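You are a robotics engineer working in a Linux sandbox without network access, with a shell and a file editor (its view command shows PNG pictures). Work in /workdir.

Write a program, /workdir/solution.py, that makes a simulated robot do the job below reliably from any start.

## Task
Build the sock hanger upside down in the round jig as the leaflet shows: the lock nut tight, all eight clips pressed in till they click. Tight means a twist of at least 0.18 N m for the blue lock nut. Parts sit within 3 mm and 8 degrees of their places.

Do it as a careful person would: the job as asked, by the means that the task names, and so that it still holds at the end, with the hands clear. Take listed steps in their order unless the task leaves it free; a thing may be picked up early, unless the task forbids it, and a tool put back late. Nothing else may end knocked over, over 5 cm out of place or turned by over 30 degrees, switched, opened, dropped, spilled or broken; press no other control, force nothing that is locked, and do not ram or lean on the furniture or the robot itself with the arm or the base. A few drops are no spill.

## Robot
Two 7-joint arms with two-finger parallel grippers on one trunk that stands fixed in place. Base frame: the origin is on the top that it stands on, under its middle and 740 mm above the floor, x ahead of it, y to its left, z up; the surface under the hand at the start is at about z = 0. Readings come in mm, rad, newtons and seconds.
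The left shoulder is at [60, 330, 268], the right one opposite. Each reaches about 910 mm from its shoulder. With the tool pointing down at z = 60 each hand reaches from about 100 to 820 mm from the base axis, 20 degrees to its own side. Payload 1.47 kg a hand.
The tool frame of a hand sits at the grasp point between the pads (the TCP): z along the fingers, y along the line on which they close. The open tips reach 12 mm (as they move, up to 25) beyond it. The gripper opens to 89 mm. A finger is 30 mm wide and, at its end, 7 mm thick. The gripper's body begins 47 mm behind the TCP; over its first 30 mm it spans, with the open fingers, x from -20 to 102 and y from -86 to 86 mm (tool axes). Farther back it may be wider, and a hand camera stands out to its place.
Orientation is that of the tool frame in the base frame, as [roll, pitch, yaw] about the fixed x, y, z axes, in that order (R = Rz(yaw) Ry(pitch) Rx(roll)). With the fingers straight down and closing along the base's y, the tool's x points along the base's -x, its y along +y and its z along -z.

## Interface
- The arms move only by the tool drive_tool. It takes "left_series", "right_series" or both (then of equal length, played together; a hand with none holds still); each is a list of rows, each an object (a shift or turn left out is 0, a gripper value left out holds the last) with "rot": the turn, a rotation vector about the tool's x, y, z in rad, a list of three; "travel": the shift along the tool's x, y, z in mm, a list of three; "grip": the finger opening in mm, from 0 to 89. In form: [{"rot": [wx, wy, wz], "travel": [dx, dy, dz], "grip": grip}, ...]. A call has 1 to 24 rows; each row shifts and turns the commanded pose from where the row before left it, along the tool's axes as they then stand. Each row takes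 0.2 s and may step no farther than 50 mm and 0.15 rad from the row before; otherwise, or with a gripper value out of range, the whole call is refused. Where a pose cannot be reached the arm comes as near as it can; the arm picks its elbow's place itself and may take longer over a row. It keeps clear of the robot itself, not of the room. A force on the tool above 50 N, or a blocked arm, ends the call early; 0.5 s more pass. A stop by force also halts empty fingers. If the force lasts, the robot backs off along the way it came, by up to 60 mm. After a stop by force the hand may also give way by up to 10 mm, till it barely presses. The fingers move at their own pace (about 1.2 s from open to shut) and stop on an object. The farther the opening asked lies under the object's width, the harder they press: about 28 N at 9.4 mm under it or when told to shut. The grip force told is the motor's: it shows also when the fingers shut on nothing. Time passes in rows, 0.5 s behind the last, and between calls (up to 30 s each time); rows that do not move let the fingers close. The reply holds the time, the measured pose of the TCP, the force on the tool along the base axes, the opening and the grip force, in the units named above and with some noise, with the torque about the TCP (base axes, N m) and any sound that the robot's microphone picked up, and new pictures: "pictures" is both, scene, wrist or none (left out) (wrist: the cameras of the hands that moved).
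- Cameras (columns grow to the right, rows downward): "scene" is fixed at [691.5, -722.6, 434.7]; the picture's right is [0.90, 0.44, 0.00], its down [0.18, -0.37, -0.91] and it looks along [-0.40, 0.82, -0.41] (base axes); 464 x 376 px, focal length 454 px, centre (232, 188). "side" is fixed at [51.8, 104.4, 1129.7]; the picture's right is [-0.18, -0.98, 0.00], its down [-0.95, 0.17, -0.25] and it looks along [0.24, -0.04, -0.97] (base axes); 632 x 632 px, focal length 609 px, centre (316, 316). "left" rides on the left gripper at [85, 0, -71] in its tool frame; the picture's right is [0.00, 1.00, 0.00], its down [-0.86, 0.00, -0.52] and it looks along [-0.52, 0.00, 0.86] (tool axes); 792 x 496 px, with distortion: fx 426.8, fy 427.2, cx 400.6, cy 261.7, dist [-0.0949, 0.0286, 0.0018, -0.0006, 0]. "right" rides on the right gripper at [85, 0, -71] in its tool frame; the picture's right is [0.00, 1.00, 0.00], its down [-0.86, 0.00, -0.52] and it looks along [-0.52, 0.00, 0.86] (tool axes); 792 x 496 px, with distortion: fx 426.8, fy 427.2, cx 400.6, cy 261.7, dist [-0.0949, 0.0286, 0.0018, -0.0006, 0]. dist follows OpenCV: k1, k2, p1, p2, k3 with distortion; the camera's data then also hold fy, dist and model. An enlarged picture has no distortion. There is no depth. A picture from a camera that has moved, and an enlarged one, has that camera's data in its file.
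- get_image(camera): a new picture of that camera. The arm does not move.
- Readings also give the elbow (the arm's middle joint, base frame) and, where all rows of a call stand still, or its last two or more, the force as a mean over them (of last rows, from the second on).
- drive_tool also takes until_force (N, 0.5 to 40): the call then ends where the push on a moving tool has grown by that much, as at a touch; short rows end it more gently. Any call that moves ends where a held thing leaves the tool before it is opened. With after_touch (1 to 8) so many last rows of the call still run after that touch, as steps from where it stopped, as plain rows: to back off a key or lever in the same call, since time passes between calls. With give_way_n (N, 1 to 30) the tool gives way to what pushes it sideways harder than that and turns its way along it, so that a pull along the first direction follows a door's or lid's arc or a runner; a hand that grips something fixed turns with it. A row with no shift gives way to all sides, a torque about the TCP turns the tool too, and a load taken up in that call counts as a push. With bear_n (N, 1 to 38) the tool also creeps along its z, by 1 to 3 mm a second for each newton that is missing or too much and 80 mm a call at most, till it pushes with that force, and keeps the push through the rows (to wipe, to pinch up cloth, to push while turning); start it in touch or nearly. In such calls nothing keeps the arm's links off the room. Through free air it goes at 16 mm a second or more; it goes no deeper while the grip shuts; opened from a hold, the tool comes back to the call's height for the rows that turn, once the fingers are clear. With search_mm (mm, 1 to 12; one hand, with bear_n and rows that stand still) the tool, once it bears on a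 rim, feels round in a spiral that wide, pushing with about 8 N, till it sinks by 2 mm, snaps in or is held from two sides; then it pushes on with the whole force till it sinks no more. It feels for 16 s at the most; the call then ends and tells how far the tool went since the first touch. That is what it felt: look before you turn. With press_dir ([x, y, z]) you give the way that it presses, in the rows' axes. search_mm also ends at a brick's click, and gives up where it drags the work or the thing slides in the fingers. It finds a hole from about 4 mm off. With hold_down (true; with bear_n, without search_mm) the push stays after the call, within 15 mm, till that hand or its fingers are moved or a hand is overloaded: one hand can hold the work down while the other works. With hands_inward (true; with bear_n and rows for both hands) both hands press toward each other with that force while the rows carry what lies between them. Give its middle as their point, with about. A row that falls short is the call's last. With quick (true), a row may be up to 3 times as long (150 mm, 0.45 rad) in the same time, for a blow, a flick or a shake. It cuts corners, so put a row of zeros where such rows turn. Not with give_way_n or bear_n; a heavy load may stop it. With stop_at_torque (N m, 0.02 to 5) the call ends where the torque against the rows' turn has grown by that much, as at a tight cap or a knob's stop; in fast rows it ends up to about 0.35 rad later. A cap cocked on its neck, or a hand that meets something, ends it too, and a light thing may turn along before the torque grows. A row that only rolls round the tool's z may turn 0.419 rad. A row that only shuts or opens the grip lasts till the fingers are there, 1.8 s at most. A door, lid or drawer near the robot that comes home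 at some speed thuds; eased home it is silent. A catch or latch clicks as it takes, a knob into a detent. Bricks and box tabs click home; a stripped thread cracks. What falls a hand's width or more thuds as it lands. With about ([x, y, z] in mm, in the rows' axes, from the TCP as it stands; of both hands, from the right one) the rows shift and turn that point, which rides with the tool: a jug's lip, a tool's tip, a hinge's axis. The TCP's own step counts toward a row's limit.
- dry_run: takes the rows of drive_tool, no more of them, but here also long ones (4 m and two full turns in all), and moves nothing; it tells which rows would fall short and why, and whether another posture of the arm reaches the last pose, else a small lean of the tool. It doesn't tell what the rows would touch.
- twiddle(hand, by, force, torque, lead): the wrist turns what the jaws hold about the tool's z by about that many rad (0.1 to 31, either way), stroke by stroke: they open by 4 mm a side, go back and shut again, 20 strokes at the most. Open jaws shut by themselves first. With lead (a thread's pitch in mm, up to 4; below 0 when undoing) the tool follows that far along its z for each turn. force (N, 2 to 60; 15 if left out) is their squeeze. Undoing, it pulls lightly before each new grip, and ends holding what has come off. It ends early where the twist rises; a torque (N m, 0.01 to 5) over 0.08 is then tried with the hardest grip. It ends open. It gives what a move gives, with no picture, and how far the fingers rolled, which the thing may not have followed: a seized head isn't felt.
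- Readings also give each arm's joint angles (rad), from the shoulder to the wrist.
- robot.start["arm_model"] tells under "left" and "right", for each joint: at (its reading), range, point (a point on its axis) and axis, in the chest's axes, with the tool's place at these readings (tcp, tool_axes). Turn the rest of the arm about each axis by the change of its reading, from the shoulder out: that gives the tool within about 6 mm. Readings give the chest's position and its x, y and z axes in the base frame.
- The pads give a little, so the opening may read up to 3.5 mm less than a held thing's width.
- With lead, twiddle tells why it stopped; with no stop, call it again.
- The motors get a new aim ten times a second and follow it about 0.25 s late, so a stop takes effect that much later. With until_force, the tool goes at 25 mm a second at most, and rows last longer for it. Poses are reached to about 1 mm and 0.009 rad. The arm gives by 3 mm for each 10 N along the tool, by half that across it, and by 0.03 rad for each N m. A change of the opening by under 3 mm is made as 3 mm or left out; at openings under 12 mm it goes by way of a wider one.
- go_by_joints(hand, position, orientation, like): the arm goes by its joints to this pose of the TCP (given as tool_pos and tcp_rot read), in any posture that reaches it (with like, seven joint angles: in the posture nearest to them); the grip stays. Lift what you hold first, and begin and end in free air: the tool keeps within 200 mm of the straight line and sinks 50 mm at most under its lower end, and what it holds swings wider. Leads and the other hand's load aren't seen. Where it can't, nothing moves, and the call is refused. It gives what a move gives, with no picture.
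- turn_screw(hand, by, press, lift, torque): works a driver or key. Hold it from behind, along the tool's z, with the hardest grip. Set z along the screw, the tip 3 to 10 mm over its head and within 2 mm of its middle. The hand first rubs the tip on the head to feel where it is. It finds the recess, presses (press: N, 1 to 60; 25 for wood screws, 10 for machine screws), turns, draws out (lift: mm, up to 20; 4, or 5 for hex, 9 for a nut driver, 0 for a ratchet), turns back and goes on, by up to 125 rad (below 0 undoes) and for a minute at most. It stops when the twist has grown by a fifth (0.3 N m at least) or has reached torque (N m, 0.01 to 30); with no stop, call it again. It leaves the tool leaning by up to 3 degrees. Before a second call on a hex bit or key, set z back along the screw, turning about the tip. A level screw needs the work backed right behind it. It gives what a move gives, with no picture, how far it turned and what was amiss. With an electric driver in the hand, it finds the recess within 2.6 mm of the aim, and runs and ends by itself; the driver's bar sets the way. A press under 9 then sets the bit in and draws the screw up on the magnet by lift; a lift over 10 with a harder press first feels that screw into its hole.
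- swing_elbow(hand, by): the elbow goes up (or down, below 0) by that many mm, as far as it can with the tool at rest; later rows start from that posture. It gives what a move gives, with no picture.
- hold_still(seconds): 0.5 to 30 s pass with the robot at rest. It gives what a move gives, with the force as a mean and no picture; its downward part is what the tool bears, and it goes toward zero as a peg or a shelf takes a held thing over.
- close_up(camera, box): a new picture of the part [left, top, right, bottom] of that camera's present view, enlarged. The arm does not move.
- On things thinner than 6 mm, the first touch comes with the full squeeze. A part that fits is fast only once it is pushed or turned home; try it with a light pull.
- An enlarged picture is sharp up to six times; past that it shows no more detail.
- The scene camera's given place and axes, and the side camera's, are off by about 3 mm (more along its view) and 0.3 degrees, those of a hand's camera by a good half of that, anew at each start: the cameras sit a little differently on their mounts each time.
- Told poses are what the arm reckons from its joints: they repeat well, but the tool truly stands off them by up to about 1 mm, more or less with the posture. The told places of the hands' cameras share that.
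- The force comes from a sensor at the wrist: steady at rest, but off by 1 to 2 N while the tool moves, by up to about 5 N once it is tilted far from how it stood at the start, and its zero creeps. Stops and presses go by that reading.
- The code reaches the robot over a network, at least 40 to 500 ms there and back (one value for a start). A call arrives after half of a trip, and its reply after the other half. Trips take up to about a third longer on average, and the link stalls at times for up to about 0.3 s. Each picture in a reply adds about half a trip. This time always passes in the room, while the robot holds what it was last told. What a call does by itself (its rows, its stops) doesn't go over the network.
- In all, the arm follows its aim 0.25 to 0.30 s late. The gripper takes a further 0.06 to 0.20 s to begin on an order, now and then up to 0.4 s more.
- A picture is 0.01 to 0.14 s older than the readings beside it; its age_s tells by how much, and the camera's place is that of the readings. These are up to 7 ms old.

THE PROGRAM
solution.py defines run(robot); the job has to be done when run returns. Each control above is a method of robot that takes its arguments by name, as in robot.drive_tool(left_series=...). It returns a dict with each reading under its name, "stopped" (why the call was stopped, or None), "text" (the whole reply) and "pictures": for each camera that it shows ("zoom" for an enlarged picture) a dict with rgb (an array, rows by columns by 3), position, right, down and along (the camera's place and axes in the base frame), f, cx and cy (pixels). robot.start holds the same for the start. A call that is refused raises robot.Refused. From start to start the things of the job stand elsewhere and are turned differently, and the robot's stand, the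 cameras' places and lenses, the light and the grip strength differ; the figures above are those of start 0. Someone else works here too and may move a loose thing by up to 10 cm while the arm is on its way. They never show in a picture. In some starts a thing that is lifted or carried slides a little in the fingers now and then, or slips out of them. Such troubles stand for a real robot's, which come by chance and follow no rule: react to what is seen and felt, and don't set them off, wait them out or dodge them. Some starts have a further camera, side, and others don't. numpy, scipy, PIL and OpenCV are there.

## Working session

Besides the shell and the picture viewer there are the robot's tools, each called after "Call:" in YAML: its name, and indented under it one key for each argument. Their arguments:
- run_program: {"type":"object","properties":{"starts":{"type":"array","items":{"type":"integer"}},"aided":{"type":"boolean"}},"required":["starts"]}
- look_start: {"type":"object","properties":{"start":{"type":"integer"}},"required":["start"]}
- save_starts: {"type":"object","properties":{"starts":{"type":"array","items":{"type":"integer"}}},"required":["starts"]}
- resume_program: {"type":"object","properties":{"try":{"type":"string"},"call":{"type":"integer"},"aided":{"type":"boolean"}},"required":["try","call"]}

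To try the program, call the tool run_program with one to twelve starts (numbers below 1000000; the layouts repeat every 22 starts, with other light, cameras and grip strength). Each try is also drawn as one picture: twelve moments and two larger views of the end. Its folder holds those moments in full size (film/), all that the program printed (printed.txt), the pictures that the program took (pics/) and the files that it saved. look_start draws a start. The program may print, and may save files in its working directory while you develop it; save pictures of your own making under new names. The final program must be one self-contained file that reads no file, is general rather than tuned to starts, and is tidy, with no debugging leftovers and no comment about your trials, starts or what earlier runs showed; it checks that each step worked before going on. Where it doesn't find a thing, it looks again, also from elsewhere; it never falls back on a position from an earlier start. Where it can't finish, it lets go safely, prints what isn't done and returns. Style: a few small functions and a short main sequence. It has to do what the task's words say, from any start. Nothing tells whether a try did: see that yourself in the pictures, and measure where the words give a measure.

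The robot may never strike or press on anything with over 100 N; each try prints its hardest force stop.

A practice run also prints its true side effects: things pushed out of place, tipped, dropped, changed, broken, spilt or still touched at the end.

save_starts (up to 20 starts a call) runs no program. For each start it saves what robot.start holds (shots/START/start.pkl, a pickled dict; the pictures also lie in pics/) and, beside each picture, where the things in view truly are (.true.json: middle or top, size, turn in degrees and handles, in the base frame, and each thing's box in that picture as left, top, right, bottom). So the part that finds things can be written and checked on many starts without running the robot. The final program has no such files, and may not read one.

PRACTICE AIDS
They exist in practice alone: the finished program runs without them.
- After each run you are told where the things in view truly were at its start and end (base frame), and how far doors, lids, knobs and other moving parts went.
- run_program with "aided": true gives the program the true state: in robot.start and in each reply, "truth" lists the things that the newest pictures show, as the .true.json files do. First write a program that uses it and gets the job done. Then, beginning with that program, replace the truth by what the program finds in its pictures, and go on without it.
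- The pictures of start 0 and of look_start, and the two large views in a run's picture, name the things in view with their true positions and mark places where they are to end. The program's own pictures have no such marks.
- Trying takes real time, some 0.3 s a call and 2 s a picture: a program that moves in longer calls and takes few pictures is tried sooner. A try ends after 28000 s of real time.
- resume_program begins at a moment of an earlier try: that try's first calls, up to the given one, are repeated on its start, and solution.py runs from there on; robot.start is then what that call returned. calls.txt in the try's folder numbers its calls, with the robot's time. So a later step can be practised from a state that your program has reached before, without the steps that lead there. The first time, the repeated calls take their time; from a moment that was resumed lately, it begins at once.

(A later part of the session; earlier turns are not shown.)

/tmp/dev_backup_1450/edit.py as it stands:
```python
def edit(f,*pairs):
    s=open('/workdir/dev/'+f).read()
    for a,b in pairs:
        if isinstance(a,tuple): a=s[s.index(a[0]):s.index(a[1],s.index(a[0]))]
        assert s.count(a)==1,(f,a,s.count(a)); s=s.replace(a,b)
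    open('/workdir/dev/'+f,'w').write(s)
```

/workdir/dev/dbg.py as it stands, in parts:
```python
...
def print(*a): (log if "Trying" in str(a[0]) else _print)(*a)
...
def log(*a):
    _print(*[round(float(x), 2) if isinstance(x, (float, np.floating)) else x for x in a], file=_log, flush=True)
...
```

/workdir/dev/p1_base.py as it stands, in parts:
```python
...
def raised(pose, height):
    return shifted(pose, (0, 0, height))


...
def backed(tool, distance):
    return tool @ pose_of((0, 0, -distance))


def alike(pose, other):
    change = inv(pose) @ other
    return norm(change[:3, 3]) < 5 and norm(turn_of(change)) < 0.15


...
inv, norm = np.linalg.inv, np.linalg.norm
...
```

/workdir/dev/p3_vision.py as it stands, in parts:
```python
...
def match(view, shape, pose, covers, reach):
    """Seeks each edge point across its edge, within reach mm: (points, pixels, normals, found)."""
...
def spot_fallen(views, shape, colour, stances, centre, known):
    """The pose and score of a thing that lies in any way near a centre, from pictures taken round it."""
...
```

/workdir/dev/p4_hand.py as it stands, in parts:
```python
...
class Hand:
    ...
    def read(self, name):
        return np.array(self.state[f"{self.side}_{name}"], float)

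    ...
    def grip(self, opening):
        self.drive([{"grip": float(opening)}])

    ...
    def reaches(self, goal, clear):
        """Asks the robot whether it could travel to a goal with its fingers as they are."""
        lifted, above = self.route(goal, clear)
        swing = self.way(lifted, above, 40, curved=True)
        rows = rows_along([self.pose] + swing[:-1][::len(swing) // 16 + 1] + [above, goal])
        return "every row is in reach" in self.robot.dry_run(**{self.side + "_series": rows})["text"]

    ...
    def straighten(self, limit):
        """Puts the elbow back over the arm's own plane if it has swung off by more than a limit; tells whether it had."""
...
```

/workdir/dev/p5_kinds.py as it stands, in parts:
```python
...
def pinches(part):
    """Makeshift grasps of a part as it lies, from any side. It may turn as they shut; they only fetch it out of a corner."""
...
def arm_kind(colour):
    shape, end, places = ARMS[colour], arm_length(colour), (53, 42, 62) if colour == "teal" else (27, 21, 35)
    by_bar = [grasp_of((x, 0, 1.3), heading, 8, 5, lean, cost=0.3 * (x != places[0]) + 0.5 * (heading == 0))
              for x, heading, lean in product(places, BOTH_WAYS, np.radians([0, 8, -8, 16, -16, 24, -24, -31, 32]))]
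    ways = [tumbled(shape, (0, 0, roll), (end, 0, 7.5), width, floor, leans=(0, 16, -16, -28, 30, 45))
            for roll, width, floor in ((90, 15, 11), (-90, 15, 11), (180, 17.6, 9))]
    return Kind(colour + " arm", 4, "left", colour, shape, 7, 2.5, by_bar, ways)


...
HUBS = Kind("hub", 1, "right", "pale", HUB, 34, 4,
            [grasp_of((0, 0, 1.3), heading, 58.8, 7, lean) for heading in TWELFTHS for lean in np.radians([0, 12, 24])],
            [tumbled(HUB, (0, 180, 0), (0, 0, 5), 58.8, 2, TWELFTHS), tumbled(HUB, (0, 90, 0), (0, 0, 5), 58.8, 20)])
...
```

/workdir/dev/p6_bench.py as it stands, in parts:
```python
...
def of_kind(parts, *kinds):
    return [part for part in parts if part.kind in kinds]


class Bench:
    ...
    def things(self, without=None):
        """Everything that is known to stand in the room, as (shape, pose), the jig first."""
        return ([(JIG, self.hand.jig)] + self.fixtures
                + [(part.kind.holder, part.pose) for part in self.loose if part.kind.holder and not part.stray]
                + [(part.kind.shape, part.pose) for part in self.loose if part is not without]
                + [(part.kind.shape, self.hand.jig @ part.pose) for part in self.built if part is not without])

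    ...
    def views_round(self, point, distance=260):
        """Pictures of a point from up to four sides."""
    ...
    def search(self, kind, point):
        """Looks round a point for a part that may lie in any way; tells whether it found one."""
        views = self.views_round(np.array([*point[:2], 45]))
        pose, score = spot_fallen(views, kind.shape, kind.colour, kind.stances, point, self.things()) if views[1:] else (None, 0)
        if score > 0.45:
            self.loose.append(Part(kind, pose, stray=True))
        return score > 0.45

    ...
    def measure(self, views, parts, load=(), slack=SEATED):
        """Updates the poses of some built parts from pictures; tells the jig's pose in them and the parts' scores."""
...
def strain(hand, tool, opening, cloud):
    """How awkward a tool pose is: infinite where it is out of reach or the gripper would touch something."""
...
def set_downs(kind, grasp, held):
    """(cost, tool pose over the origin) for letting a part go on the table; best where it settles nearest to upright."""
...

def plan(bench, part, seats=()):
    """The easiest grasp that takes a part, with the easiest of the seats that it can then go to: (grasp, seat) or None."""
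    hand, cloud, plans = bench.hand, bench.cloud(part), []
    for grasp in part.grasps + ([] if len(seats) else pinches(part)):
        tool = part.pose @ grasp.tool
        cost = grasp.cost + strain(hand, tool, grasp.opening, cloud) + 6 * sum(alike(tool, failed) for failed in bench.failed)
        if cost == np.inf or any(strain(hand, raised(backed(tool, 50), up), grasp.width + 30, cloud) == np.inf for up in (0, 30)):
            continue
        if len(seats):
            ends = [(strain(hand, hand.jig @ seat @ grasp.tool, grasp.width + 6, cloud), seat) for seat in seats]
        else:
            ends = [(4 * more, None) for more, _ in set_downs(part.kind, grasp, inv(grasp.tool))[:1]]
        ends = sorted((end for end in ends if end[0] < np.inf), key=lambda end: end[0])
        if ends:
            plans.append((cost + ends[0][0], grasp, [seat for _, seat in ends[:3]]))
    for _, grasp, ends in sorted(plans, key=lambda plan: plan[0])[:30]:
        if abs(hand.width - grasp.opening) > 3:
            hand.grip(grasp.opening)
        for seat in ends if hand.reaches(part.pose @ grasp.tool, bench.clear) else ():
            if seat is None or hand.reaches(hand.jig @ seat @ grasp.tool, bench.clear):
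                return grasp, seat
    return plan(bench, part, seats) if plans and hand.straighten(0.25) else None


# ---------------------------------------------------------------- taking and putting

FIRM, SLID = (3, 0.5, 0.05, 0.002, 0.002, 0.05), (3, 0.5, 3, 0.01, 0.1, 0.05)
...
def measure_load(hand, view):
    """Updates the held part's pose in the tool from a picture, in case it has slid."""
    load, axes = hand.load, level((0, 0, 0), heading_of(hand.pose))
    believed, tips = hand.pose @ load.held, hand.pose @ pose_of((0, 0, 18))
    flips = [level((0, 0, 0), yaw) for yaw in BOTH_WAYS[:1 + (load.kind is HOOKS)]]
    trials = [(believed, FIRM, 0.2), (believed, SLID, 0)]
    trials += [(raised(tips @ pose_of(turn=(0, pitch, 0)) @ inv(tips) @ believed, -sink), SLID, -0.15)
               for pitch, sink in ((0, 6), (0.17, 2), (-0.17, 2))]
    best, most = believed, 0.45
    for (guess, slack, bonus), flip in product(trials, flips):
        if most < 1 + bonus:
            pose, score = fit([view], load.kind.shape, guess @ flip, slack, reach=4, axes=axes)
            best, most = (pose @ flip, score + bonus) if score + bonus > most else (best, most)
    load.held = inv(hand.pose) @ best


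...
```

```bash
cd /workdir; cat dev/p7_job.py; cat dev/dbg.py; cat dev/res.sh dev/ev.sh dev/build.sh
```

```text
# ---------------------------------------------------------------- the job

HUB_SEAT, NUT_SEAT, THREAD_TOP, FLANGE = 62.0, 80.0, 89.0, 4.0
PITCH, STROKE, TWIST = 1.5, 2.0, 0.26
SETBACKS = 30
LEAD = PITCH * STROKE / (2 * np.pi)


def fit_hook(bench, kind):
    seat = fetch(bench, kind, [level((0, 0, JIG_TOP), yaw) for yaw in BOTH_WAYS])
    insert(bench, lambda: seat)
    release(bench, seat)


def fit_hub(bench, kind):
    """Sets the hub on the hook's square, and slides both to the middle of the slot."""
    hook, = of_kind(bench.built, HOOKS)
    seat = fetch(bench, kind, [level((0, 0, HUB_SEAT), yaw) for yaw in QUARTERS])
    insert(bench, lambda: level((*hook.pose[:2, 3], HUB_SEAT), yaw_of(seat) + wrap(yaw_of(hook.pose), np.pi / 2) / 2), [hook])
    hand = bench.hand
    hand.move(raised(hand.jig @ seat, 0.5) @ inv(hand.load.held), step=1)
    hook.pose[:2, 3] = 0
    release(bench, seat)


def arm_seat(spoke, hub=np.eye(4)):
    """An arm's seat, from its pin on the hub through its fork on the jig."""
    outward = spoke * np.pi / 4
    pin = hub[:3, 3] + PIN_CIRCLE * unit(outward + wrap(yaw_of(hub), np.pi / 2))
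    fork = (PIN_CIRCLE + arm_length(spoke_colour(spoke)) - 19) * unit(outward)
    return level((*pin[:2], REST_TOP), bearing(fork - pin))


def spoke_of(pose):
    return round(bearing(pose[:3, 3]) / (np.pi / 4)) % 8


def fit_arm(bench, kind):
    hub, = of_kind(bench.built, HUBS)
    free = {spoke for spoke in range(8) if spoke_colour(spoke) == kind.colour} - {spoke_of(arm.pose) for arm in of_kind(bench.built, kind)}
    spoke = spoke_of(fetch(bench, kind, [arm_seat(spoke, hub.pose) for spoke in free]))
    insert(bench, lambda: arm_seat(spoke, hub.pose), [hub])
    release(bench, arm_seat(spoke, hub.pose))


def fit_nut(bench, kind):
    """Sets the nut on the top of the thread."""
    hub, = of_kind(bench.built, HUBS)
    seat = fetch(bench, kind, [level((0, 0, NUT_SEAT), yaw) for yaw in TWELFTHS])
    insert(bench, lambda: level((*hub.pose[:2, 3], NUT_SEAT), yaw_of(seat)))
    release(bench, level((*hub.pose[:2, 3], THREAD_TOP), yaw_of(seat)), fast=True)


def check_arms(bench, nut):
    """Looks whether an arm has jumped off its pin or out of its fork as the thread caught."""
    (hub,), arms = of_kind(bench.built, HUBS), of_kind(bench.built, *ARM_KINDS.values())
    views = bench.views_round(apply(bench.hand.jig, (0, 0, NUT_SEAT)))
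    if len(views) < 2:
        raise Trouble("the arms could not be looked over")
    bench.measure(views, [nut])
    hub.pose[:2, 3] = nut.pose[:2, 3]
    for arm in arms:
        arm.pose = seat = arm_seat(spoke_of(arm.pose), hub.pose)
        score, = bench.measure(views, [arm], slack=FREE)[1]
        ends = [(0, 0, 4), (arm_length(arm.kind.colour), 0, 4)]
        stray, arm.pose = norm(apply(arm.pose, ends) - apply(seat, ends), axis=1).max(), seat
        log("ARM", spoke_of(seat), score, stray)
        if score < 0.48 or stray > 3.3:
            bench.unseat(arm)


def over_nut(hand, height):
    """The tool pose, its tips at a height over the nut's seat, whose fingers centre the nut along the slot."""
    poses = [hand.jig @ tool_down((0, 0, NUT_SEAT + height + tip_reach(29)), heading) for heading in (np.pi / 2, -np.pi / 2)]
    return min(poses, key=lambda pose: abs(hand.twist(pose)))


def grip_nut(bench, nut, roll=0.0):
    """Takes hold of the nut on its thread, with the wrist rolled by an angle."""
    hand = bench.hand
    goal = over_nut(hand, max(nut.pose[2, 3] - NUT_SEAT, 0) + FLANGE + 2) @ pose_of(turn=(0, 0, roll))
    if norm((hand.pose - goal)[:3, 3]) > 10:
        hand.grip(48)
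        bench.go(raised(goal, 20))
    hand.move(goal, step=4, until_force=8)
    hand.grip(0)


def tighten(bench, nut):
    """Runs the nut down, centring it at each stroke, till it takes the twist; tells whether it is tight and down."""
    hand = bench.hand
    while nut.pose[2, 3] > NUT_SEAT - 5:
        grip_nut(bench, nut)
        nut.pose[2, 3] -= LEAD
        if "rose to the torque" in hand.call("twiddle", hand=hand.side, by=STROKE, lead=PITCH, torque=TWIST)["text"]:
            hand.move(raised(over_nut(hand, 0), (hand.pose - over_nut(hand, 0))[2, 3]), step=3)
            hand.move(over_nut(hand, FLANGE - 5), step=1, until_force=3)
            gap = (hand.pose - over_nut(hand, FLANGE))[2, 3] + tip_reach(29) - tip_reach(hand.width)
            log("flange", gap, nut.pose[2, 3])
            hand.move(raised(hand.pose, 3), step=3)
            return gap < 1.6
    return False


def take_off(bench, nut):
    """Rolls the nut back past the top of its thread and lifts it off."""
    hand, roll = bench.hand, 0.6 * STROKE
    while nut.pose[2, 3] < THREAD_TOP + LEAD / 2:
        hand.grip(48)
        grip_nut(bench, nut, roll)
        hand.move(raised(hand.pose, LEAD) @ pose_of(turn=(0, 0, -2 * roll)))
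        nut.pose[2, 3] += LEAD
    bench.built.remove(nut)
    hand.load = Load(NUTS, NUTS.grasps[0], inv(NUTS.grasps[0].tool))
    hand.move(raised(hand.pose, 20), step=2)


def lock(bench, nut):
    """Tightens the nut if all arms are in their seats. If they aren't, or it doesn't run down, it comes off again."""
    hand = bench.use(NUTS.side)
    check_arms(bench, nut)
    if next_kind(bench) is not CLIPS or not tighten(bench, nut):
        take_off(bench, nut)
        raise Trouble("the lock nut had to come off again")
    bench.locked, nut.pose[2, 3] = True, NUT_SEAT
    hand.grip(48)
    hand.move(backed(hand.pose, 45), step=10)


def socket_of(arm):
    return arm.pose @ pose_of((arm_length(arm.kind.colour), 0, 15))


def place_of(part):
    """Where the leaflet wants the nut or a clip, turned as it is."""
    spoke = spoke_of(part.pose)
    radius = PIN_CIRCLE + arm_length(spoke_colour(spoke)) if part.kind is CLIPS else 0
    return level(radius * unit(spoke * np.pi / 4) + (0, 0, part.pose[2, 3]), yaw_of(part.pose))


def press(hand):
    """Presses the held clip, ever harder, till it clicks; tells whether it did."""
    for force in (12, 18, 24, 30, 34, 38):
        if "snap" not in hand.heard:
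            hand.bear(force, give_way_n=1.5)
    hand.ease()
    return "snap" in hand.heard


def fit_clip(bench, kind):
    """Fits a clip in a free socket. One that has fallen over is first stood in a socket, to be taken from above."""
    taken = {spoke_of(clip.pose) for clip in of_kind(bench.built, kind)}
    arms = {spoke_of(arm.pose): arm for arm in of_kind(bench.built, *ARM_KINDS.values()) if spoke_of(arm.pose) not in taken}
    bench.find(kind)
    lying = not all(clip.upright for clip in of_kind(bench.loose, kind))
    seat = fetch(bench, kind, [socket_of(arm) @ level((0, 0, 0), yaw) for arm in arms.values() for yaw in (TWELFTHS if lying else BOTH_WAYS)])
    hand, arm = bench.hand, arms[spoke_of(seat)]
    hand.heard = ""
    insert(bench, lambda: level(socket_of(arm)[:3, 3], yaw_of(seat)), [arm])
    seat = level(socket_of(arm)[:3, 3], yaw_of(seat))
    if not ("snap" in hand.heard if lying else press(hand)):
        bench.lost.append((kind, apply(hand.jig, seat[:3, 3])))
        let_go(hand)
        raise Trouble("the clip stands in its socket but has not clicked")
    seat = place_of(Part(kind, seat))
    hand.move(shifted(hand.pose, (hand.jig @ seat - hand.pose @ hand.load.held)[:3, 3] * (1, 1, 0)), step=1)
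    release(bench, seat, fast=True)


STEPS = {HOOKS: fit_hook, HUBS: fit_hub, ARM_KINDS["teal"]: fit_arm, ARM_KINDS["orange"]: fit_arm, NUTS: fit_nut, CLIPS: fit_clip}


def unfitted(bench, kind):
    return kind.count - len(of_kind(bench.built, kind))


def next_kind(bench):
    """The kind that the leaflet asks for next, or None.

    The arms make one step. Strays come first, from the top; then the outer ones, which make room for the inner.
    """
    kind, arms = next((kind for kind in KINDS if unfitted(bench, kind)), None), of_kind(bench.loose, *ARM_KINDS.values())
    if kind in ARM_KINDS.values() and arms:
        return max(arms, key=lambda arm: (arm.stray * arm.middle[2], norm(arm.middle - bench.hands[kind.side].shoulder))).kind
    return kind


def advance(bench):
    """Puts right what the last step left, and takes the next one."""
    if bench.hand and bench.hand.load:
        lay_down(bench)
    if of_kind(bench.built, NUTS) and not bench.locked:
        return lock(bench, *of_kind(bench.built, NUTS))
    bench.recover()
    bench.use(next_kind(bench).side)
    kind = next_kind(bench)
    STEPS[kind](bench, kind)


def build(bench, refusal):
    """Takes step after step till all is fitted, and tries again where one doesn't work."""
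    for _ in range(SETBACKS):
        try:
            while next_kind(bench):
                advance(bench)
            return
        except (Trouble, refusal) as trouble:
            print(f"Trying again: {trouble}.")
    raise Trouble("too many steps did not work")


def offsets(bench):
    """How far the nut and the clips, which hold the arms' two ends, are seen from their places."""
    parts = of_kind(bench.built, NUTS) + of_kind(bench.built, CLIPS)
    for part in parts:
        part.pose = place_of(part)
    scores = bench.measure(bench.views_round(apply(bench.hand.jig, (0, 0, 85)), 280), parts)[1]
    log("FINAL", [(round(s, 2), *(p.pose - place_of(p))[:2, 3].round(1).tolist()) for p, s in zip(parts, scores)])
    return [norm((part.pose - place_of(part))[:2, 3]) if score > 0.45 else np.inf for part, score in zip(parts, scores)]


def finish(bench):
    """Looks the work over, and centres it by its nut if it has drifted; tells what is amiss."""
    hand = bench.use("right")
    nut, *clips = offsets(bench)
    for _ in range(2):
        if 1.1 < nut < np.inf:
            grip_nut(bench, *of_kind(bench.built, NUTS))
            hand.grip(48)
            hand.move(backed(hand.pose, 45), step=10)
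            nut, *clips = offsets(bench)
    return ["the lock nut is out of place"] * int(nut > 3) + ["a clip or its arm is out of place" for clip in clips if clip > 3]


def leave(bench, refusal):
    """Lets go of what is in hand and takes the hands away."""
    for hand in sorted(bench.hands.values(), key=lambda hand: hand is not bench.hand):
        try:
            if hand.load:
                lay_down(bench)
        except (Trouble, refusal):
            hand.load = None
            hand.grip(89)
        try:
            hand.park()
        except (Trouble, refusal) as trouble:
            print(f"The {hand.side} hand could not be parked: {trouble}.")


def run(robot):
    bench = Bench(robot)
    try:
        build(bench, robot.Refused)
        faults = finish(bench)
    except (Trouble, robot.Refused) as trouble:
        faults = [str(trouble)] + [f"{unfitted(bench, kind)} x {kind.name} not fitted" for kind in KINDS if unfitted(bench, kind)]
        faults += [] if bench.locked else ["the lock nut is not tight"]
    leave(bench, robot.Refused)
    print("Not done: " + "; ".join(faults) + "." if faults else "The sock hanger is built.")


# ================================================================ development only
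import pickle, sys, traceback, time, random
np.set_printoptions(precision=2, suppress=True, linewidth=200)
_print = print
def print(*a): (log if "Trying" in str(a[0]) else _print)(*a)
_log = open("log.txt", "w"); _n = [0, 0]; _drop = {}; _rng = random.Random(1)
def log(*a):
    _print(*[round(float(x), 2) if isinstance(x, (float, np.floating)) else x for x in a], file=_log, flush=True)
def six(p): return "[%.2f %.2f %.2f | %.2f %.2f %.2f]" % (*p[:3, 3], *np.degrees(turn_of(p)))
_names = {id(v): k for k, v in list(globals().items()) if isinstance(v, Shape)}; _names.update({id(v): k for k, v in ARMS.items()})
_call = Hand.call
def call(self, control, **a):
    try: _call(self, control, **a)
    except Trouble: _n[1] += 1; log("  DROP call", _n[1], self.state["time_s"], self.read("tool_pos"), self.state["text"].split("chest axes")[-1][52:].replace("\n", " ")); raise
    r = self.state; _n[1] += 1
    rows = a.get(self.side + "_series", []); extra = {k: v for k, v in a.items() if "series" not in k and k not in ("press_dir", "hand")}
    snd = [l for l in r["text"].split("\n") if not l.startswith(("left", "right", "chest", "time_s", "head")) and l.strip()]
    if r["stopped"] or snd or set(extra) - {"pictures"} or any(x.get("grip")==0 for x in rows):
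        log("  .", self.side[0], r["time_s"], control[:5], len(rows), extra, self.read("tool_pos"), "F", self.read("ft_force"), "T", self.read("torque"), "w", self.width, "J3 %.1f" % self.read("joint angles")[2], " ".join(snd).replace("the force on the tool changed by as much as was asked; the commanded pose now lies on the row's line, as far along as the tool got","TOUCH")[:600])
    return r
Hand.call = call
_look = Hand.look
def look(self):
    v = _look(self); _n[0] += 1; v.name = "v%03d" % _n[0]
    p = dict(v.lens); p.update(error=self.camera_error, gains=self.gains, tool=self.pose, width=self.width, jig=self.jig)
    p["rgb"] = cv2.imencode(".png", p["rgb"][:, :, ::-1])[1]; pickle.dump(p, open(v.name + ".pkl", "wb"))
    log("look", v.name, self.side, self.state["time_s"], self.read("tool_pos"), "hd %.0f" % np.degrees(heading_of(self.pose)), "J", self.read("joint angles").round(1))
    return v
Hand.look = look
_fit = fit
def fit(views, shape, guess, *a, **k):
    p, s = _fit(views, shape, guess, *a, **k); who = sys._getframe(1).f_code.co_name
    if who not in ("spot", "spot_jig", "calibrate", "spot_fallen"):
        cov = a[1] if len(a) > 1 else k.get("covers", ())
        m = match(views[0], shape, p, cov, .8); g = np.full(len(m[0]), 9.); g[m[3]] = abs(misfit(views[0], p, m))
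        pickle.dump((_names.get(id(shape)), p, views[0].project(apply(p, m[0])), g, guess), open(views[0].name + ".fit", "ab"))
        log("   fit", who, _names.get(id(shape)), "%.2f n%d" % (s, len(g)), "d", six(inv(guess) @ p))
    return p, s
def traced(cls, name, after):
    f = getattr(cls, name) if cls else globals()[name]
    def g(*a, **k):
        t = time.process_time(); r = f(*a, **k); traced.t = time.process_time() - t; after(r, *a, **k); return r
    setattr(cls, name, g) if cls else globals().__setitem__(name, g)
def _fallen(r, views, shape, colour, stances, centre, known):
    pickle.dump(([v.name for v in views], _names[id(shape)], centre, [(_names[id(s)], p) for s, p in known], r), open(views[0].name + ".search", "wb"))
    log("SEARCH", views[0].name, len(views), _names[id(shape)], centre, "score", r[1], "" if r[0] is None else "at %s tilt %.0f" % (apply(r[0], shape.middle), np.degrees(tilt_of(r[0]))), "cpu", traced.t)
traced(None, "spot_fallen", _fallen)
traced(None, "spot_leaflet", lambda r, v, j: log("leaflet", None if r is None else six(r), traced.t))
traced(None, "calibrate", lambda r, h, *a: log("calib", h.side, six(h.jig), h.camera_error[:3], h.camera_error[3:] * 1000))
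traced(Bench, "survey", lambda r, b, k: log("survey", [(p.kind.name, *p.middle[:2].round().tolist(), round(np.degrees(yaw_of(p.pose)))) for p in b.loose if p.kind in k]))
traced(None, "release", lambda r, b, *a, **k: log("BUILT", b.built[-1].kind.name, six(b.built[-1].pose)))
traced(None, "plan", lambda r, b, p, s=(): log("plan", p.kind.name, p.middle.round(), len(s), r and "lean %.0f -> %s" % (np.degrees(lean_of(p.pose @ r[0].tool)), "table" if r[1] is None else "%.0f" % np.degrees(lean_of(r[1] @ r[0].tool))), "cpu", traced.t))
traced(None, "line_up", lambda r, b, *a: log("   over", (b.hand.pose @ b.hand.load.held - r)[:3, 3], np.degrees(turn_of(inv(r) @ b.hand.pose @ b.hand.load.held))))
traced(None, "lay_down", lambda r, b: log("LAID", b.lost[-1][1], "lean %.0f" % np.degrees(lean_of(b.hand.pose))))
_shapes = {k: v for k, v in list(globals().items()) if isinstance(v, Shape)}; _shapes.update(ARMS)
def _snap(b):
    P = lambda ps: [(KINDS.index(p.kind), p.pose.tolist(), p.stray) for p in ps]; L = lambda x: None if x is None else np.asarray(x).tolist()
    ld = b.hand and b.hand.load
    return dict(hands={s: [L(x) for x in (h.gains, h.camera_error, h.mount, h.shoulder, h.jig)] for s, h in b.hands.items()},
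        fixtures=[(_names[id(s)], L(p)) for s, p in b.fixtures], loose=P(b.loose), built=P(b.built), lost=[(KINDS.index(k), L(p)) for k, p in b.lost],
        hand=b.hand and b.hand.side, jig=L(b.jig), locked=b.locked,
        load=ld and (KINDS.index(ld.kind), L(ld.grasp.tool), float(ld.grasp.width), float(ld.grasp.opening), L(ld.held)))
_advance = advance
def advance(b):
    open("snap%04d.txt" % _n[1], "w").write(repr(_snap(b))); log("ADVANCE", _n[1], len(b.built))
    return _advance(b)
_binit = Bench.__init__
def binit(b, robot):
    if not SNAP: return _binit(b, robot)
    A = lambda x: None if x is None else np.array(x, float); P = lambda ps: [Part(KINDS[k], A(p), s) for k, p, s in ps]
    b.vacant, b.failed, b.hands, b.loose, b.built, b.lost = [], [], {}, P(SNAP["loose"]), P(SNAP["built"]), [(KINDS[k], A(p)) for k, p in SNAP["lost"]]
    st = robot.start if "left_tool_pos" in robot.start else robot.hold_still(seconds=0.5)
    for s, v in SNAP["hands"].items():
        h = b.hands[s] = Hand.__new__(Hand); h.robot, h.side, h.lost, h.state, h.sign = robot, s, b.lost, st, 1 if s == "left" else -1
        h.gains, h.camera_error, h.mount, h.shoulder, h.jig = map(A, v); h.berth = tool_down((330, 450 * h.sign, 280), 0); h.aim, h.load, h.heard = h.pose, None, ""
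        h.tall = np.vstack([apply(A(p), LEAFLET.cloud[::5]) for n, p in SNAP["fixtures"] if n == "LEAFLET"] + [np.zeros((0, 3))])
    b.fixtures = [(_shapes[n], A(p)) for n, p in SNAP["fixtures"]]; b.hand, b.jig, b.locked = b.hands.get(SNAP["hand"]), A(SNAP["jig"]), SNAP["locked"]
    if SNAP["load"]:
        k, t, w, o, held = SNAP["load"]; b.hand.load = Load(KINDS[k], Grasp(A(t), w, o, 0), A(held))
    _n[1] = CALL; PRELUDE(b)
Bench.__init__ = binit
SNAP, CALL = None, 0
def PRELUDE(b): pass
def _reaches(r, h, g, *a):
    _n[1] += 1
    if not r: log("   reaches", r, g[:3, 3], "twist %.2f lean %.0f wrist %.0f" % (h.twist(g), np.degrees(lean_of(g)), norm(h.wrist(g)[:2])))
traced(Hand, "reaches", _reaches)
_init = Trouble.__init__
def init(self, *a): _init(self, *a); log("TROUBLE", *a)
Trouble.__init__ = init
_travel = Hand.travel
def travel(self, goal, clear):
    if self.load and sys._getframe(2).f_code.co_name == "insert":
        k = self.load.kind.colour if self.load.kind.colour != "pale" else self.load.kind.name; _drop[k] = _drop.get(k, 0) + 1
        if _drop[k] in DROPS.get(k, ()):
            h = self.height_over(clear, goal); self.move(raised(self.pose, max(h - self.pose[2, 3], 0)))
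            w = self.way(self.pose, raised(goal, max(h - goal[2, 3], 0)), 20, True); t = _rng.uniform(0.1, 1.25)
            if t > 1: _travel(self, goal, clear)
            else: self.move(w[int(t * (len(w) - 1))], 40, True)
            log("TEST DROP", k, t); load, self.load = self.load, None
            self.grip(self.width + 8); self.load = load; self.grip(0)
    return _travel(self, goal, clear)
Hand.travel = travel
_run = run
def run(robot):
    t = time.process_time(); _rng.seed(str(robot.start.get("left_tool_pos")))
    try: _run(robot)
    except Exception: log(traceback.format_exc()); print("EXC", traceback.format_exc()[-250:])
    log("cpu", time.process_time() - t)
DROPS = {}
# res.sh run call [extra.py] : build for a resume from a snapshot
cd /workdir; (echo -n "CALL = $2; SNAP = "; cat runs/$1/snap$(printf %04d $2).txt; echo) > /tmp/snap.py; sh dev/build.sh dev/dbg.py /tmp/snap.py $3
# ev.sh run : short event list
grep -E "TROUBLE|leant|POPPED|^ARM|SEARCH|LAID|TEST|DROP call|reaches|FINAL|flange|leaflet|Trace|Error|^cpu|search_mm|thud|crack" /workdir/runs/$1/log.txt | grep -v "TROUBLE.*slipped" | sed -e "s/[(']//g; s/), /; /g; s/, / /g" | awk '/^ARM/{a=a" "$2":"$3"/"$4; next} a{print "ARMS"a; a=""} {print}' | cut -c1-${2:-330}
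cd /workdir; cat dev/p[1-7]_*.py $@ > solution.py; python3 -c "import solution" ; rm -f log.txt; rm -rf __pycache__
```

```bash
cd /workdir; grep -n -E "HUB|height|BUILT|TROUBLE|plan |ADVANCE|over" runs/045_start4/log.txt | cut -c1-170 | head -120
```

```text
1:ADVANCE 451 6
23:plan orange arm [411. -14.  82.] 0 lean 0 -> table cpu 8.64
28:TROUBLE the orange arm could not go straight to a seat
30:ADVANCE 482 6
57:plan orange arm [317. -79.  74.] 0 lean 28 -> table cpu 4.3
62:TROUBLE the orange arm could not go straight to a seat
64:ADVANCE 519 6
86:plan teal arm [ 378. -125.   73.] 2 lean 7 -> 0 cpu 1.28
92:   fit measure HUB 0.00 n0 d [0.00 -0.00 0.00 | -0.00 -0.00 -0.00]
93:   over [ 0.01 -0.44  9.19] [ 0.2  -0.09  0.09]
95:height -1.33
99:BUILT teal arm [-21.82 -0.09 72.01 | -0.02 0.00 179.59]
100:ADVANCE 555 7
101:plan orange arm [482. 285.   9.] 0 lean 44 -> table cpu 7.83
104:TROUBLE the orange arm slipped out of the fingers
107:ADVANCE 567 7
129:plan orange arm [240. 281.   8.] 2 lean 16 -> 16 cpu 0.45
139:   fit measure HUB 0.94 n34 d [-0.03 0.27 -0.00 | -0.00 -0.00 2.89]
140:   over [-0.7   0.16  8.95] [-0.   -0.45 -0.07]
142:height -0.55
146:BUILT orange arm [16.70 -14.05 72.01 | 0.00 0.01 -46.70]
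147:ADVANCE 604 8
148:plan orange arm [478. 253.   8.] 1 lean 1 -> 0 cpu 1.25
155:   fit measure HUB 0.00 n0 d [0.00 0.00 -0.00 | 0.00 0.00 -0.00]
156:   over [-0.63  0.07  8.94] [-0.32 -0.17 -0.35]
158:height 2.68
166:   fit measure HUB 0.00 n0 d [0.00 0.00 -0.00 | 0.00 0.00 -0.00]
167:   over [0.26 0.41 9.24] [0.2  0.17 0.02]
172:height 1.63
176:BUILT orange arm [-17.19 17.72 72.01 | -0.01 0.01 134.75]
177:ADVANCE 637 9
178:plan teal arm [361. 399.   8.] 1 lean 0 -> 0 cpu 0.49
184:   fit measure HUB 0.75 n36 d [-1.98 0.63 -0.00 | 0.00 -0.00 -3.67]
185:   over [-0.21 -0.32  8.93] [ 0.09 -0.02  0.05]
187:height -0.21
191:BUILT teal arm [-2.72 -21.09 71.99 | -0.01 -0.01 -88.50]
192:ADVANCE 660 10
193:plan lock nut [361. 239.  11.] 12 lean 0 -> 0 cpu 2.66
196:TROUBLE the lock nut slipped out of the fingers
199:ADVANCE 672 10
217:plan lock nut [513. 190.  11.] 12 lean 1 -> 0 cpu 2.94
227:   over [ 0.24  0.02 19.38] [0.09 0.24 0.01]
229:height 9.19
233:BUILT lock nut [-2.42 0.30 89.00 | -0.01 0.00 179.06]
234:ADVANCE 708 11
```

```bash
cd /workdir; sed -n 148,176p runs/045_start4/log.txt | cut -c1-220; cat dev/show.py
```

```text
plan orange arm [478. 253.   8.] 1 lean 1 -> 0 cpu 1.25
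  . l 1047.8 drive 8 {'until_force': 4} [471.2 247.9  27.9] F [ 0.1  0.5 -0.7] T [-0.06  0.01  0.01] w 18.4 J3 -0.8 
  . l 1049.2 drive 1 {} [471.2 247.9  28. ] F [-0.1  0.4 -0.2] T [-0.05 -0.02  0.01] w 8.1 J3 -0.8 
look v020 left 1059.3 [331.5 -84.9 117.7] hd -135 J [ 1.5  0.3 -0.5  2.1  0.2  0.8 -1.5]
   fit measure_load orange 0.78 n143 d [0.80 0.05 -0.00 | -0.00 0.00 0.26]
   fit measure_load orange 0.86 n141 d [0.31 0.29 -1.42 | -0.08 -0.20 0.04]
   fit measure JIG 1.00 n242 d [0.25 -0.35 0.03 | -0.00 -0.00 0.01]
   fit measure HUB 0.00 n0 d [0.00 0.00 -0.00 | 0.00 0.00 -0.00]
   over [-0.63  0.07  8.94] [-0.32 -0.17 -0.35]
  . l 1064.7 drive 6 {'until_force': 4} [332.  -84.6 101.1] F [-0.2  0.6  0. ] T [-0.07  0.03  0.  ] w 8.1 J3 -0.5 stopped in row 5 (left hand): TOUCH
height 2.68
look v021 left 1067.9 [331.8 -83.7 117.3] hd -136 J [ 1.5  0.3 -0.5  2.1  0.2  0.8 -1.5]
   fit measure_load orange 0.64 n144 d [1.78 0.14 -0.01 | -0.00 -0.00 -0.20]
   fit measure_load orange 0.82 n141 d [0.18 0.26 -1.46 | -0.01 1.19 -0.33]
   fit measure_load orange 0.82 n141 d [0.05 0.26 4.37 | -0.01 1.29 -0.34]
   fit measure_load orange 0.82 n141 d [-0.70 0.26 5.05 | -0.02 10.87 -0.33]
   fit measure_load orange 0.82 n141 d [1.75 0.26 -3.87 | -0.00 -8.42 -0.33]
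   fit measure JIG 1.00 n243 d [-0.01 0.02 -0.03 | -0.00 -0.00 0.01]
   fit measure HUB 0.00 n0 d [0.00 0.00 -0.00 | 0.00 0.00 -0.00]
   over [0.26 0.41 9.24] [0.2  0.17 0.02]
  . l 1073.2 drive 6 {'until_force': 4} [332.6 -83.6 100.9] F [-0.2  0.2  0.6] T [-0.05  0.07  0.  ] w 8.1 J3 -0.5 stopped in row 5 (left hand): TOUCH
  . l 1090.6 drive 6 {'bear_n': 8, 'search_mm': 5} [328.4 -84.8 100.1] F [ 0.9 -2.6  5.1] T [-0.1  -0.04  0.08] w 8.1 J3 -0.4 the left tool went since the first touch: [-4.8, -1.3, -0.5]
  . l 1092.6 drive 6 {'bear_n': 1, 'give_way_n': 1} [328.4 -85.  100.1] F [2.4 0.1 2.1] T [-0.06 -0.01  0.03] w 8.1 J3 -0.4 
  . l 1094.6 drive 6 {'bear_n': 1, 'give_way_n': 1} [328.4 -85.2 100.1] F [0.2 0.7 2.2] T [-0.01  0.    0.01] w 8.1 J3 -0.4 
height 1.63
look v022 left 1100.1 [328.4 -84.1 144. ] hd -135 J [ 1.4  0.2 -0.4  2.1  0.1  0.9 -1.4]
   fit measure JIG 0.92 n212 d [-0.12 -0.14 -0.04 | -0.00 -0.00 0.02]
   fit measure orange 0.85 n200 d [2.94 -1.05 0.01 | 0.00 0.01 0.56]
BUILT orange arm [-17.19 17.72 72.01 | -0.01 0.01 134.75]
# show.py run cols scale names...   (overlay of logged fits)
import sys,pickle,cv2,numpy as np,os
run,cols,sc=sys.argv[1],int(sys.argv[2]),float(sys.argv[3]); ims=[]
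for n in sys.argv[4:]:
    r=run
    if ':' in n: r,n=n.split(':')
    f=f'/workdir/runs/{r}/v{int(n):03d}'; im=cv2.imdecode(pickle.load(open(f+'.pkl','rb'))['rgb'],1); im=cv2.resize(im,None,fx=sc,fy=sc,interpolation=3 if sc<1 else 2)
    if os.path.exists(f+'.fit') and not os.environ.get('RAW'):
        fh=open(f+'.fit','rb'); fits=[]
        while True:
            try: fits.append(pickle.load(fh))
            except EOFError: break
        best={}
        for x in fits:
            k=(x[0],tuple((x[1][:2,3]/25).round()))
            if k not in best or (x[3]<.4).mean()>(best[k][3]<.4).mean(): best[k]=x
        for x in best.values():
            for u,e in zip(x[2],x[3]): cv2.circle(im,tuple(np.int32(((u+.5)*sc-.5)*16)),14,(0,255,0) if e<.4 else (0,0,255),-1,16,4)
    cv2.putText(im,f'{r[-7:]} {n}',(4,14),0,.5,(255,255,255),1); ims.append(im)
while len(ims)%cols: ims.append(ims[0]*0)
cv2.imwrite('/tmp/a.png',np.vstack([np.hstack(ims[r:r+cols]) for r in range(0,len(ims),cols)]))
```

```bash
cd /workdir; python3 dev/show.py 045_start4 2 0.8 20 22
```

```text
(no output)
```

View /tmp/a.png

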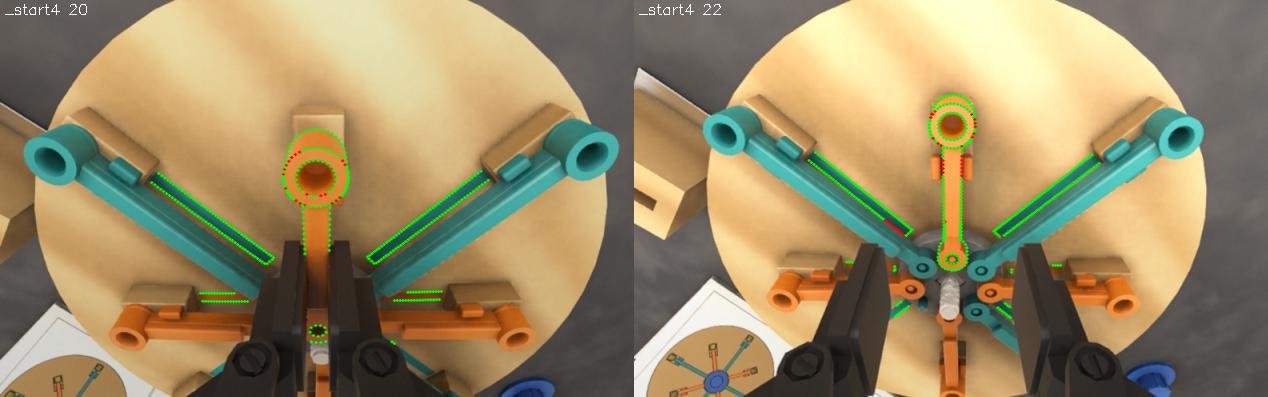

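```bash
cd /workdir; cat > /tmp/ml.py <<'E'
import glob,re,collections
rows=[]
for f in sorted(glob.glob('runs/0[2-4]*/log.txt')):
    L=open(f).read().split('\n'); cur=[]
    for i,l in enumerate(L):
        if 'fit measure_load' in l:
            m=re.match(r'\s*fit measure_load (\w+) ([\d.]+) n(\d+) d \[(.*)\]',l); cur.append((m[1],float(m[2]),[float(x) for x in m[4].replace('|','').split()]))
        else:
            if cur:
                h=next((x for x in L[i:i+12] if x.startswith('height')),'')
                rows.append((f.split('/')[1],cur,h))
            cur=[]
print(len(rows))
st=collections.defaultdict(list)
for r,c,h in rows:
    st[c[0][0]].append(c[0][1])
    if len(c)>1 and c[0][0]!='HOOK': print(r,c[0][0],c[0][1],c[0][2][:3],'|',c[1][1],c[1][2][:3],c[1][2][4],h)
import numpy as np
for k,v in st.items(): print(k,len(v),np.percentile(v,[0,5,25,50,75,100]))
E
python3 /tmp/ml.py | tail -70; grep -h "^height" runs/0[3-4]*/log.txt | awk '{print $2}' | sort -n | uniq -c | awk '{printf "%s ", $2}' | cut -c1-1500
```

```text
020_start9 CLIP 0.65 [0.0, -0.74, 0.0] | 0.78 [-1.34, -0.64, -1.92] 1.87 height 1.09
020_start9 CLIP 0.52 [0.11, -0.05, -0.0] | 0.55 [1.78, -0.04, 3.31] -5.41 height 1.28
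020_start9 CLIP 0.64 [-0.11, -0.25, -0.0] | 0.64 [-0.64, -0.13, -0.93] 2.22 height 0.84
026_start14 orange 0.59 [0.11, -0.26, -0.0] | 0.83 [-0.11, -0.27, -0.09] 3.08 height 0.09
026_start14 orange 0.64 [1.73, -0.05, 0.01] | 0.92 [-1.17, -0.23, 0.67] 3.3 height 0.0
026_start14 NUT 0.6 [1.05, -0.09, -0.01] | 0.64 [1.27, -0.09, -0.15] -1.25 height 8.99
026_start14 CLIP 0.64 [0.16, -0.22, -0.0] | 0.86 [-1.39, -0.26, -1.29] 1.01 height 0.07
026_start14 CLIP 0.54 [0.31, -0.07, -0.0] | 0.5 [1.45, -0.08, 1.63] -3.58 height 1.15
026_start14 CLIP 0.74 [0.44, -0.09, -0.0] | 0.74 [-0.09, -0.11, -0.43] 0.12 height 1.49
026_start14 CLIP 0.46 [-0.79, -0.08, -0.0] | 0.77 [0.35, -0.18, -1.08] -1.73 height 1.9
026_start14 CLIP 0.57 [0.07, -0.04, -0.0] | 0.45 [1.89, -0.02, 3.48] -6.43 height 0.73
026_start14 CLIP 0.64 [0.28, 0.17, -0.0] | 0.55 [1.71, 0.01, 3.13] -5.49 height 1.14
026_start14 CLIP 0.52 [1.65, 0.15, 0.01] | 0.52 [2.74, 0.06, 3.48] -9.47 height 5.9
026_start18 teal 0.75 [0.58, 0.12, -0.0] | 0.86 [0.14, 0.14, 1.01] 0.03 height -0.59
026_start18 NUT 0.64 [0.99, -0.36, 0.0] | 0.73 [0.56, -0.34, -0.28] 1.01 height 8.84
026_start18 CLIP 0.58 [-0.38, -0.57, 0.0] | 0.68 [-0.35, -1.45, 1.14] 0.24 height 1.24
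026_start18 CLIP 0.72 [-0.3, -0.55, -0.0] | 0.8 [-0.25, 0.15, -0.65] -0.03 height 1.25
026_start18 CLIP 0.76 [-0.43, 0.4, 0.0] | 0.79 [-0.38, 1.07, -0.68] -0.07 height 1.44
026_start18 CLIP 0.58 [0.92, -0.01, 0.0] | 0.75 [-0.33, -0.17, -0.76] 1.01 height 1.03
026_start18 CLIP 0.72 [0.62, -0.19, -0.0] | 0.85 [-0.3, -0.27, -0.68] 0.25 height 1.39
026_start18 CLIP 0.72 [1.66, -0.18, 0.0] | 0.88 [0.76, -0.2, -0.82] 0.12 height 1.0
026_start18 CLIP 0.65 [1.04, -0.06, -0.0] | 0.77 [0.06, 0.09, -0.58] 0.63 height 1.46
026_start31 HUB 0.63 [0.66, 0.1, -0.01] | 0.88 [-0.18, 0.11, -1.51] -0.68 height -0.84
026_start31 orange 0.77 [0.03, -0.17, 0.0] | 0.77 [-0.58, -0.16, -0.41] 0.4 height 0.36
026_start31 teal 0.64 [2.32, -0.32, 0.01] | 0.81 [1.21, -0.32, -1.47] -0.73 height 6.3
026_start31 NUT 0.68 [-0.07, 0.98, -0.0] | 0.71 [-0.11, 0.93, -0.41] -0.43 height 9.0
026_start31 CLIP 0.42 [-0.09, -0.04, -0.0] | 0.6 [0.43, -0.09, -0.47] -0.85 height 0.57
026_start31 CLIP 0.7 [0.32, 0.15, -0.0] | 0.73 [-0.51, 0.26, -0.28] 0.91 height 0.94
026_start31 CLIP 0.61 [-0.03, 0.04, -0.0] | 0.8 [-0.76, -0.2, -0.21] 0.9 height 1.15
026_start31 CLIP 0.64 [1.38, -0.19, -0.0] | 0.77 [0.22, -0.22, -0.84] 0.49 height 1.41
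026_start31 CLIP 0.64 [2.25, -0.73, -0.01] | 0.81 [0.06, -0.56, -1.9] -0.08 height 1.76
026_start31 CLIP 0.56 [0.76, 0.26, -0.0] | 0.74 [1.56, 0.25, 1.62] -3.4 height 1.84
026_start31 CLIP 0.58 [1.15, 0.03, -0.0] | 0.83 [0.37, 0.02, -0.95] 0.87 height 0.39
026_start31 CLIP 0.75 [-0.33, -0.39, -0.0] | 0.8 [-0.27, -0.99, -0.65] -0.13 height 0.89
026_start38 teal 0.62 [2.33, -0.78, 0.0] | 0.81 [1.23, -0.77, -1.87] -0.59 height 5.89
026_start38 NUT 0.59 [0.6, -0.04, -0.01] | 0.66 [-0.24, -0.07, -0.74] 0.86 height 9.43
026_start38 CLIP 0.52 [0.23, 0.18, -0.0] | 0.73 [-1.12, 0.29, -1.5] 2.88 height -0.12
026_start38 CLIP 0.74 [0.53, 0.12, -0.0] | 0.83 [0.22, 0.14, -0.29] 0.01 height 1.03
026_start38 CLIP 0.78 [0.09, -0.09, -0.0] | 0.78 [0.0, -0.08, -0.18] -0.25 height 6.53
026_start38 CLIP 0.58 [1.5, 0.23, 0.0] | 0.52 [2.55, 0.05, 3.23] -7.68 height 1.19
026_start38 CLIP 0.56 [-0.12, 0.29, -0.0] | 0.69 [-0.67, 0.39, -0.31] 0.35 height 1.22
026_start38 CLIP 0.52 [0.81, 0.01, -0.0] | 0.7 [1.79, -0.05, -0.78] -3.59 height 1.35
026_start4 orange 0.65 [-0.98, 0.6, -0.0] | 0.91 [-1.08, 0.56, -0.09] 1.78 height -0.64
026_start4 orange 0.67 [-1.09, -0.45, -0.02] | 0.97 [-1.65, -0.44, 0.71] -0.29 height 0.1
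026_start4 orange 0.75 [0.34, -0.2, 0.01] | 0.82 [-0.67, -0.25, -0.62] 0.65 height 0.37
026_start4 teal 0.52 [0.77, -0.78, -0.01] | 0.73 [-0.96, -0.78, -2.03] 0.81 height 0.35
026_start4 NUT 0.39 [1.37, -0.05, -0.01] | 0.66 [0.19, -0.12, -1.61] 1.04 height 8.7
026_start4 CLIP 0.65 [-0.06, 1.49, -0.0] | 0.76 [-0.01, 0.38, 0.71] -0.16 height 1.01
026_start4 CLIP 0.78 [0.0, 0.12, -0.0] | 0.76 [0.38, 0.13, -1.08] -2.06 height -4.93
026_start4 CLIP 0.78 [0.85, -0.19, -0.0] | 0.78 [0.34, -0.18, -0.59] -0.35 height -4.93
026_start5 teal 0.78 [1.49, 0.34, 0.0] | 0.76 [1.32, 0.35, -0.15] 0.12 height -0.02
026_start5 NUT 0.6 [-0.59, 0.2, 0.0] | 0.68 [-0.92, 0.19, -0.01] 1.25 height 8.42
026_start5 CLIP 0.68 [0.66, 0.43, -0.0] | 0.79 [0.76, 0.54, 0.2] -2.6 height 0.87
026_start5 CLIP 0.61 [0.1, 0.32, 0.0] | 0.71 [-0.63, 0.31, -0.78] -0.77 height 1.19
026_start5 CLIP 0.62 [-1.06, -0.27, 0.0] | 0.68 [-0.43, -0.25, 0.34] -0.57 height 0.31
026_start5 CLIP 0.63 [-0.46, 0.1, 0.0] | 0.71 [-1.51, 0.1, -0.92] 1.06 height 0.66
026_start5 CLIP 0.65 [2.22, 0.09, -0.0] | 0.74 [0.7, 0.18, -1.38] -1.0 height 1.5
026_start5 CLIP 0.68 [0.45, 0.01, -0.0] | 0.55 [1.95, -0.02, 3.09] -5.49 height 0.98
026_start5 CLIP 0.77 [-0.22, -0.13, 0.0] | 0.74 [-0.21, 0.16, 0.68] -0.04 height 0.97
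041_start4 orange 0.75 [-1.11, 0.05, 0.01] | 0.73 [-1.64, 0.05, -0.05] 0.43 height -0.21
045_start4 orange 0.4 [1.73, -0.06, 0.01] | 0.75 [-1.58, -0.38, -0.77] 1.97 height -0.55
045_start4 orange 0.78 [0.8, 0.05, -0.0] | 0.86 [0.31, 0.29, -1.42] -0.2 height 2.68
045_start4 orange 0.64 [1.78, 0.14, -0.01] | 0.82 [0.18, 0.26, -1.46] 1.19 height 1.63
045_start4 NUT 0.55 [1.02, -0.1, -0.01] | 0.68 [0.38, -0.05, -0.36] 1.73 height 9.19
HOOK 12 [0.62   0.6255 0.665  0.715  0.74   0.76  ]
HUB 12 [0.63   0.6465 0.805  0.83   0.87   0.93  ]
teal 56 [0.52   0.6775 0.8175 0.885  0.9125 0.98  ]
orange 51 [0.4   0.615 0.73  0.85  0.91  0.96 ]
NUT 11 [0.39  0.47  0.595 0.62  0.66  0.72 ]
CLIP 78 [0.32   0.52   0.58   0.65   0.7475 0.95  ]
-1.33 -0.55 -0.21 -0.06 1.63 2.68 9.19 
```

```bash
cd /workdir; cat dev/edit.py; python3 - <<'E'
exec(open('/workdir/dev/edit.py').read())
edit('p6_bench.py',
 (('def plan(bench, part, seats=()):', '# ---------------------------------------------------------------- taking and putting'), '''def easiest(bench, part, grasps, ends_of):
    """The grasps that keep clear of the room, the easiest first, each with its easiest ends: [(grasp, ends)]."""
    hand, cloud, plans = bench.hand, bench.cloud(part), []
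    for grasp in grasps:
        tool = part.pose @ grasp.tool
        failures = sum(alike(tool, failed) for failed in bench.failed)
        cost = grasp.cost + strain(hand, tool, grasp.opening, cloud) + (6 * failures if failures < 3 else np.inf)
        if cost < np.inf and all(strain(hand, raised(backed(tool, 50), up), grasp.width + 30, cloud) < np.inf for up in (0, 30)):
            ends = sorted((end for end in ends_of(grasp, cloud) if end[0] < np.inf), key=lambda end: end[0])
            plans += [(cost + ends[0][0], grasp, [end for _, end in ends[:3]])] if ends else []
    return [plan[1:] for plan in sorted(plans, key=lambda plan: plan[0])[:30]]


def plan(bench, part, seats=()):
    """The easiest grasp that takes a part, with the easiest of the seats that it can then go to: (grasp, seat) or None."""
    hand = bench.hand

    def to_seats(grasp, cloud):
        return [(strain(hand, hand.jig @ seat @ grasp.tool, grasp.width + 6, cloud), seat) for seat in seats]

    def to_table(grasp, _):
        return [(4 * set_downs(part.kind, grasp, inv(grasp.tool))[0][0], None)]
    plans = easiest(bench, part, part.grasps, to_seats if seats else to_table)
    plans += [] if seats else easiest(bench, part, pinches(part), lambda *_: [(0, None)])
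    for grasp, ends in plans:
        if abs(hand.width - grasp.opening) > 3:
            hand.grip(grasp.opening)
        for seat in ends if hand.reaches(part.pose @ grasp.tool, bench.clear) else ():
            if seat is None or hand.reaches(hand.jig @ seat @ grasp.tool, bench.clear):
                return grasp, seat
    return plan(bench, part, seats) if plans and hand.straighten(0.25) else None


'''),
 ('trials = [(believed, FIRM, 0.2), (believed, SLID, 0)]', 'trials = [(believed, FIRM, 0.07), (believed, SLID, 0)]'),
 ('    best, most = believed, 0.45\n', '    best, most = believed, 0.4\n'),
 ('''        """Looks round a point for a part that may lie in any way; tells whether it found one."""
        views = self.views_round(np.array([*point[:2], 45]))
        pose, score = spot_fallen(views, kind.shape, kind.colour, kind.stances, point, self.things()) if views[1:] else (None, 0)
''','''        """Looks round a point for a part that may lie in any way, and may have shifted the hub; tells whether it found one."""
        views = self.views_round(np.array([*point[:2], 45]))
        if len(views) < 2:
            return False
        self.measure(views, of_kind(self.built, HUBS))
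        pose, score = spot_fallen(views, kind.shape, kind.colour, kind.stances, point, self.things())
'''))
edit('p5_kinds.py', ('shape, 7, 2.5, by_bar, ways)', 'shape, 7, 3, by_bar, ways)'))
E
sed -n '/^def easiest/,/^FIRM/p' dev/p6_bench.py | tail -15
```

```text
def edit(f,*pairs):
    s=open('/workdir/dev/'+f).read()
    for a,b in pairs:
        if isinstance(a,tuple): a=s[s.index(a[0]):s.index(a[1],s.index(a[0]))]
        assert s.count(a)==1,(f,a,s.count(a)); s=s.replace(a,b)
    open('/workdir/dev/'+f,'w').write(s)
        return [(4 * set_downs(part.kind, grasp, inv(grasp.tool))[0][0], None)]
    plans = easiest(bench, part, part.grasps, to_seats if seats else to_table)
    plans += [] if seats else easiest(bench, part, pinches(part), lambda *_: [(0, None)])
    for grasp, ends in plans:
        if abs(hand.width - grasp.opening) > 3:
            hand.grip(grasp.opening)
        for seat in ends if hand.reaches(part.pose @ grasp.tool, bench.clear) else ():
            if seat is None or hand.reaches(hand.jig @ seat @ grasp.tool, bench.clear):
                return grasp, seat
    return plan(bench, part, seats) if plans and hand.straighten(0.25) else None


# ---------------------------------------------------------------- taking and putting

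FIRM, SLID = (3, 0.5, 0.05, 0.002, 0.002, 0.05), (3, 0.5, 3, 0.01, 0.1, 0.05)
```

```bash
cd /workdir; sh dev/res.sh 041_start4 451 dev/pre_lock.py; cat dev/pre_lock.py
```

```text
_ad2 = advance
def advance(b):
    if b.locked: b.built += [Part(CLIPS, np.eye(4))] * 8; return
    _ad2(b)
def finish(b): return []
```

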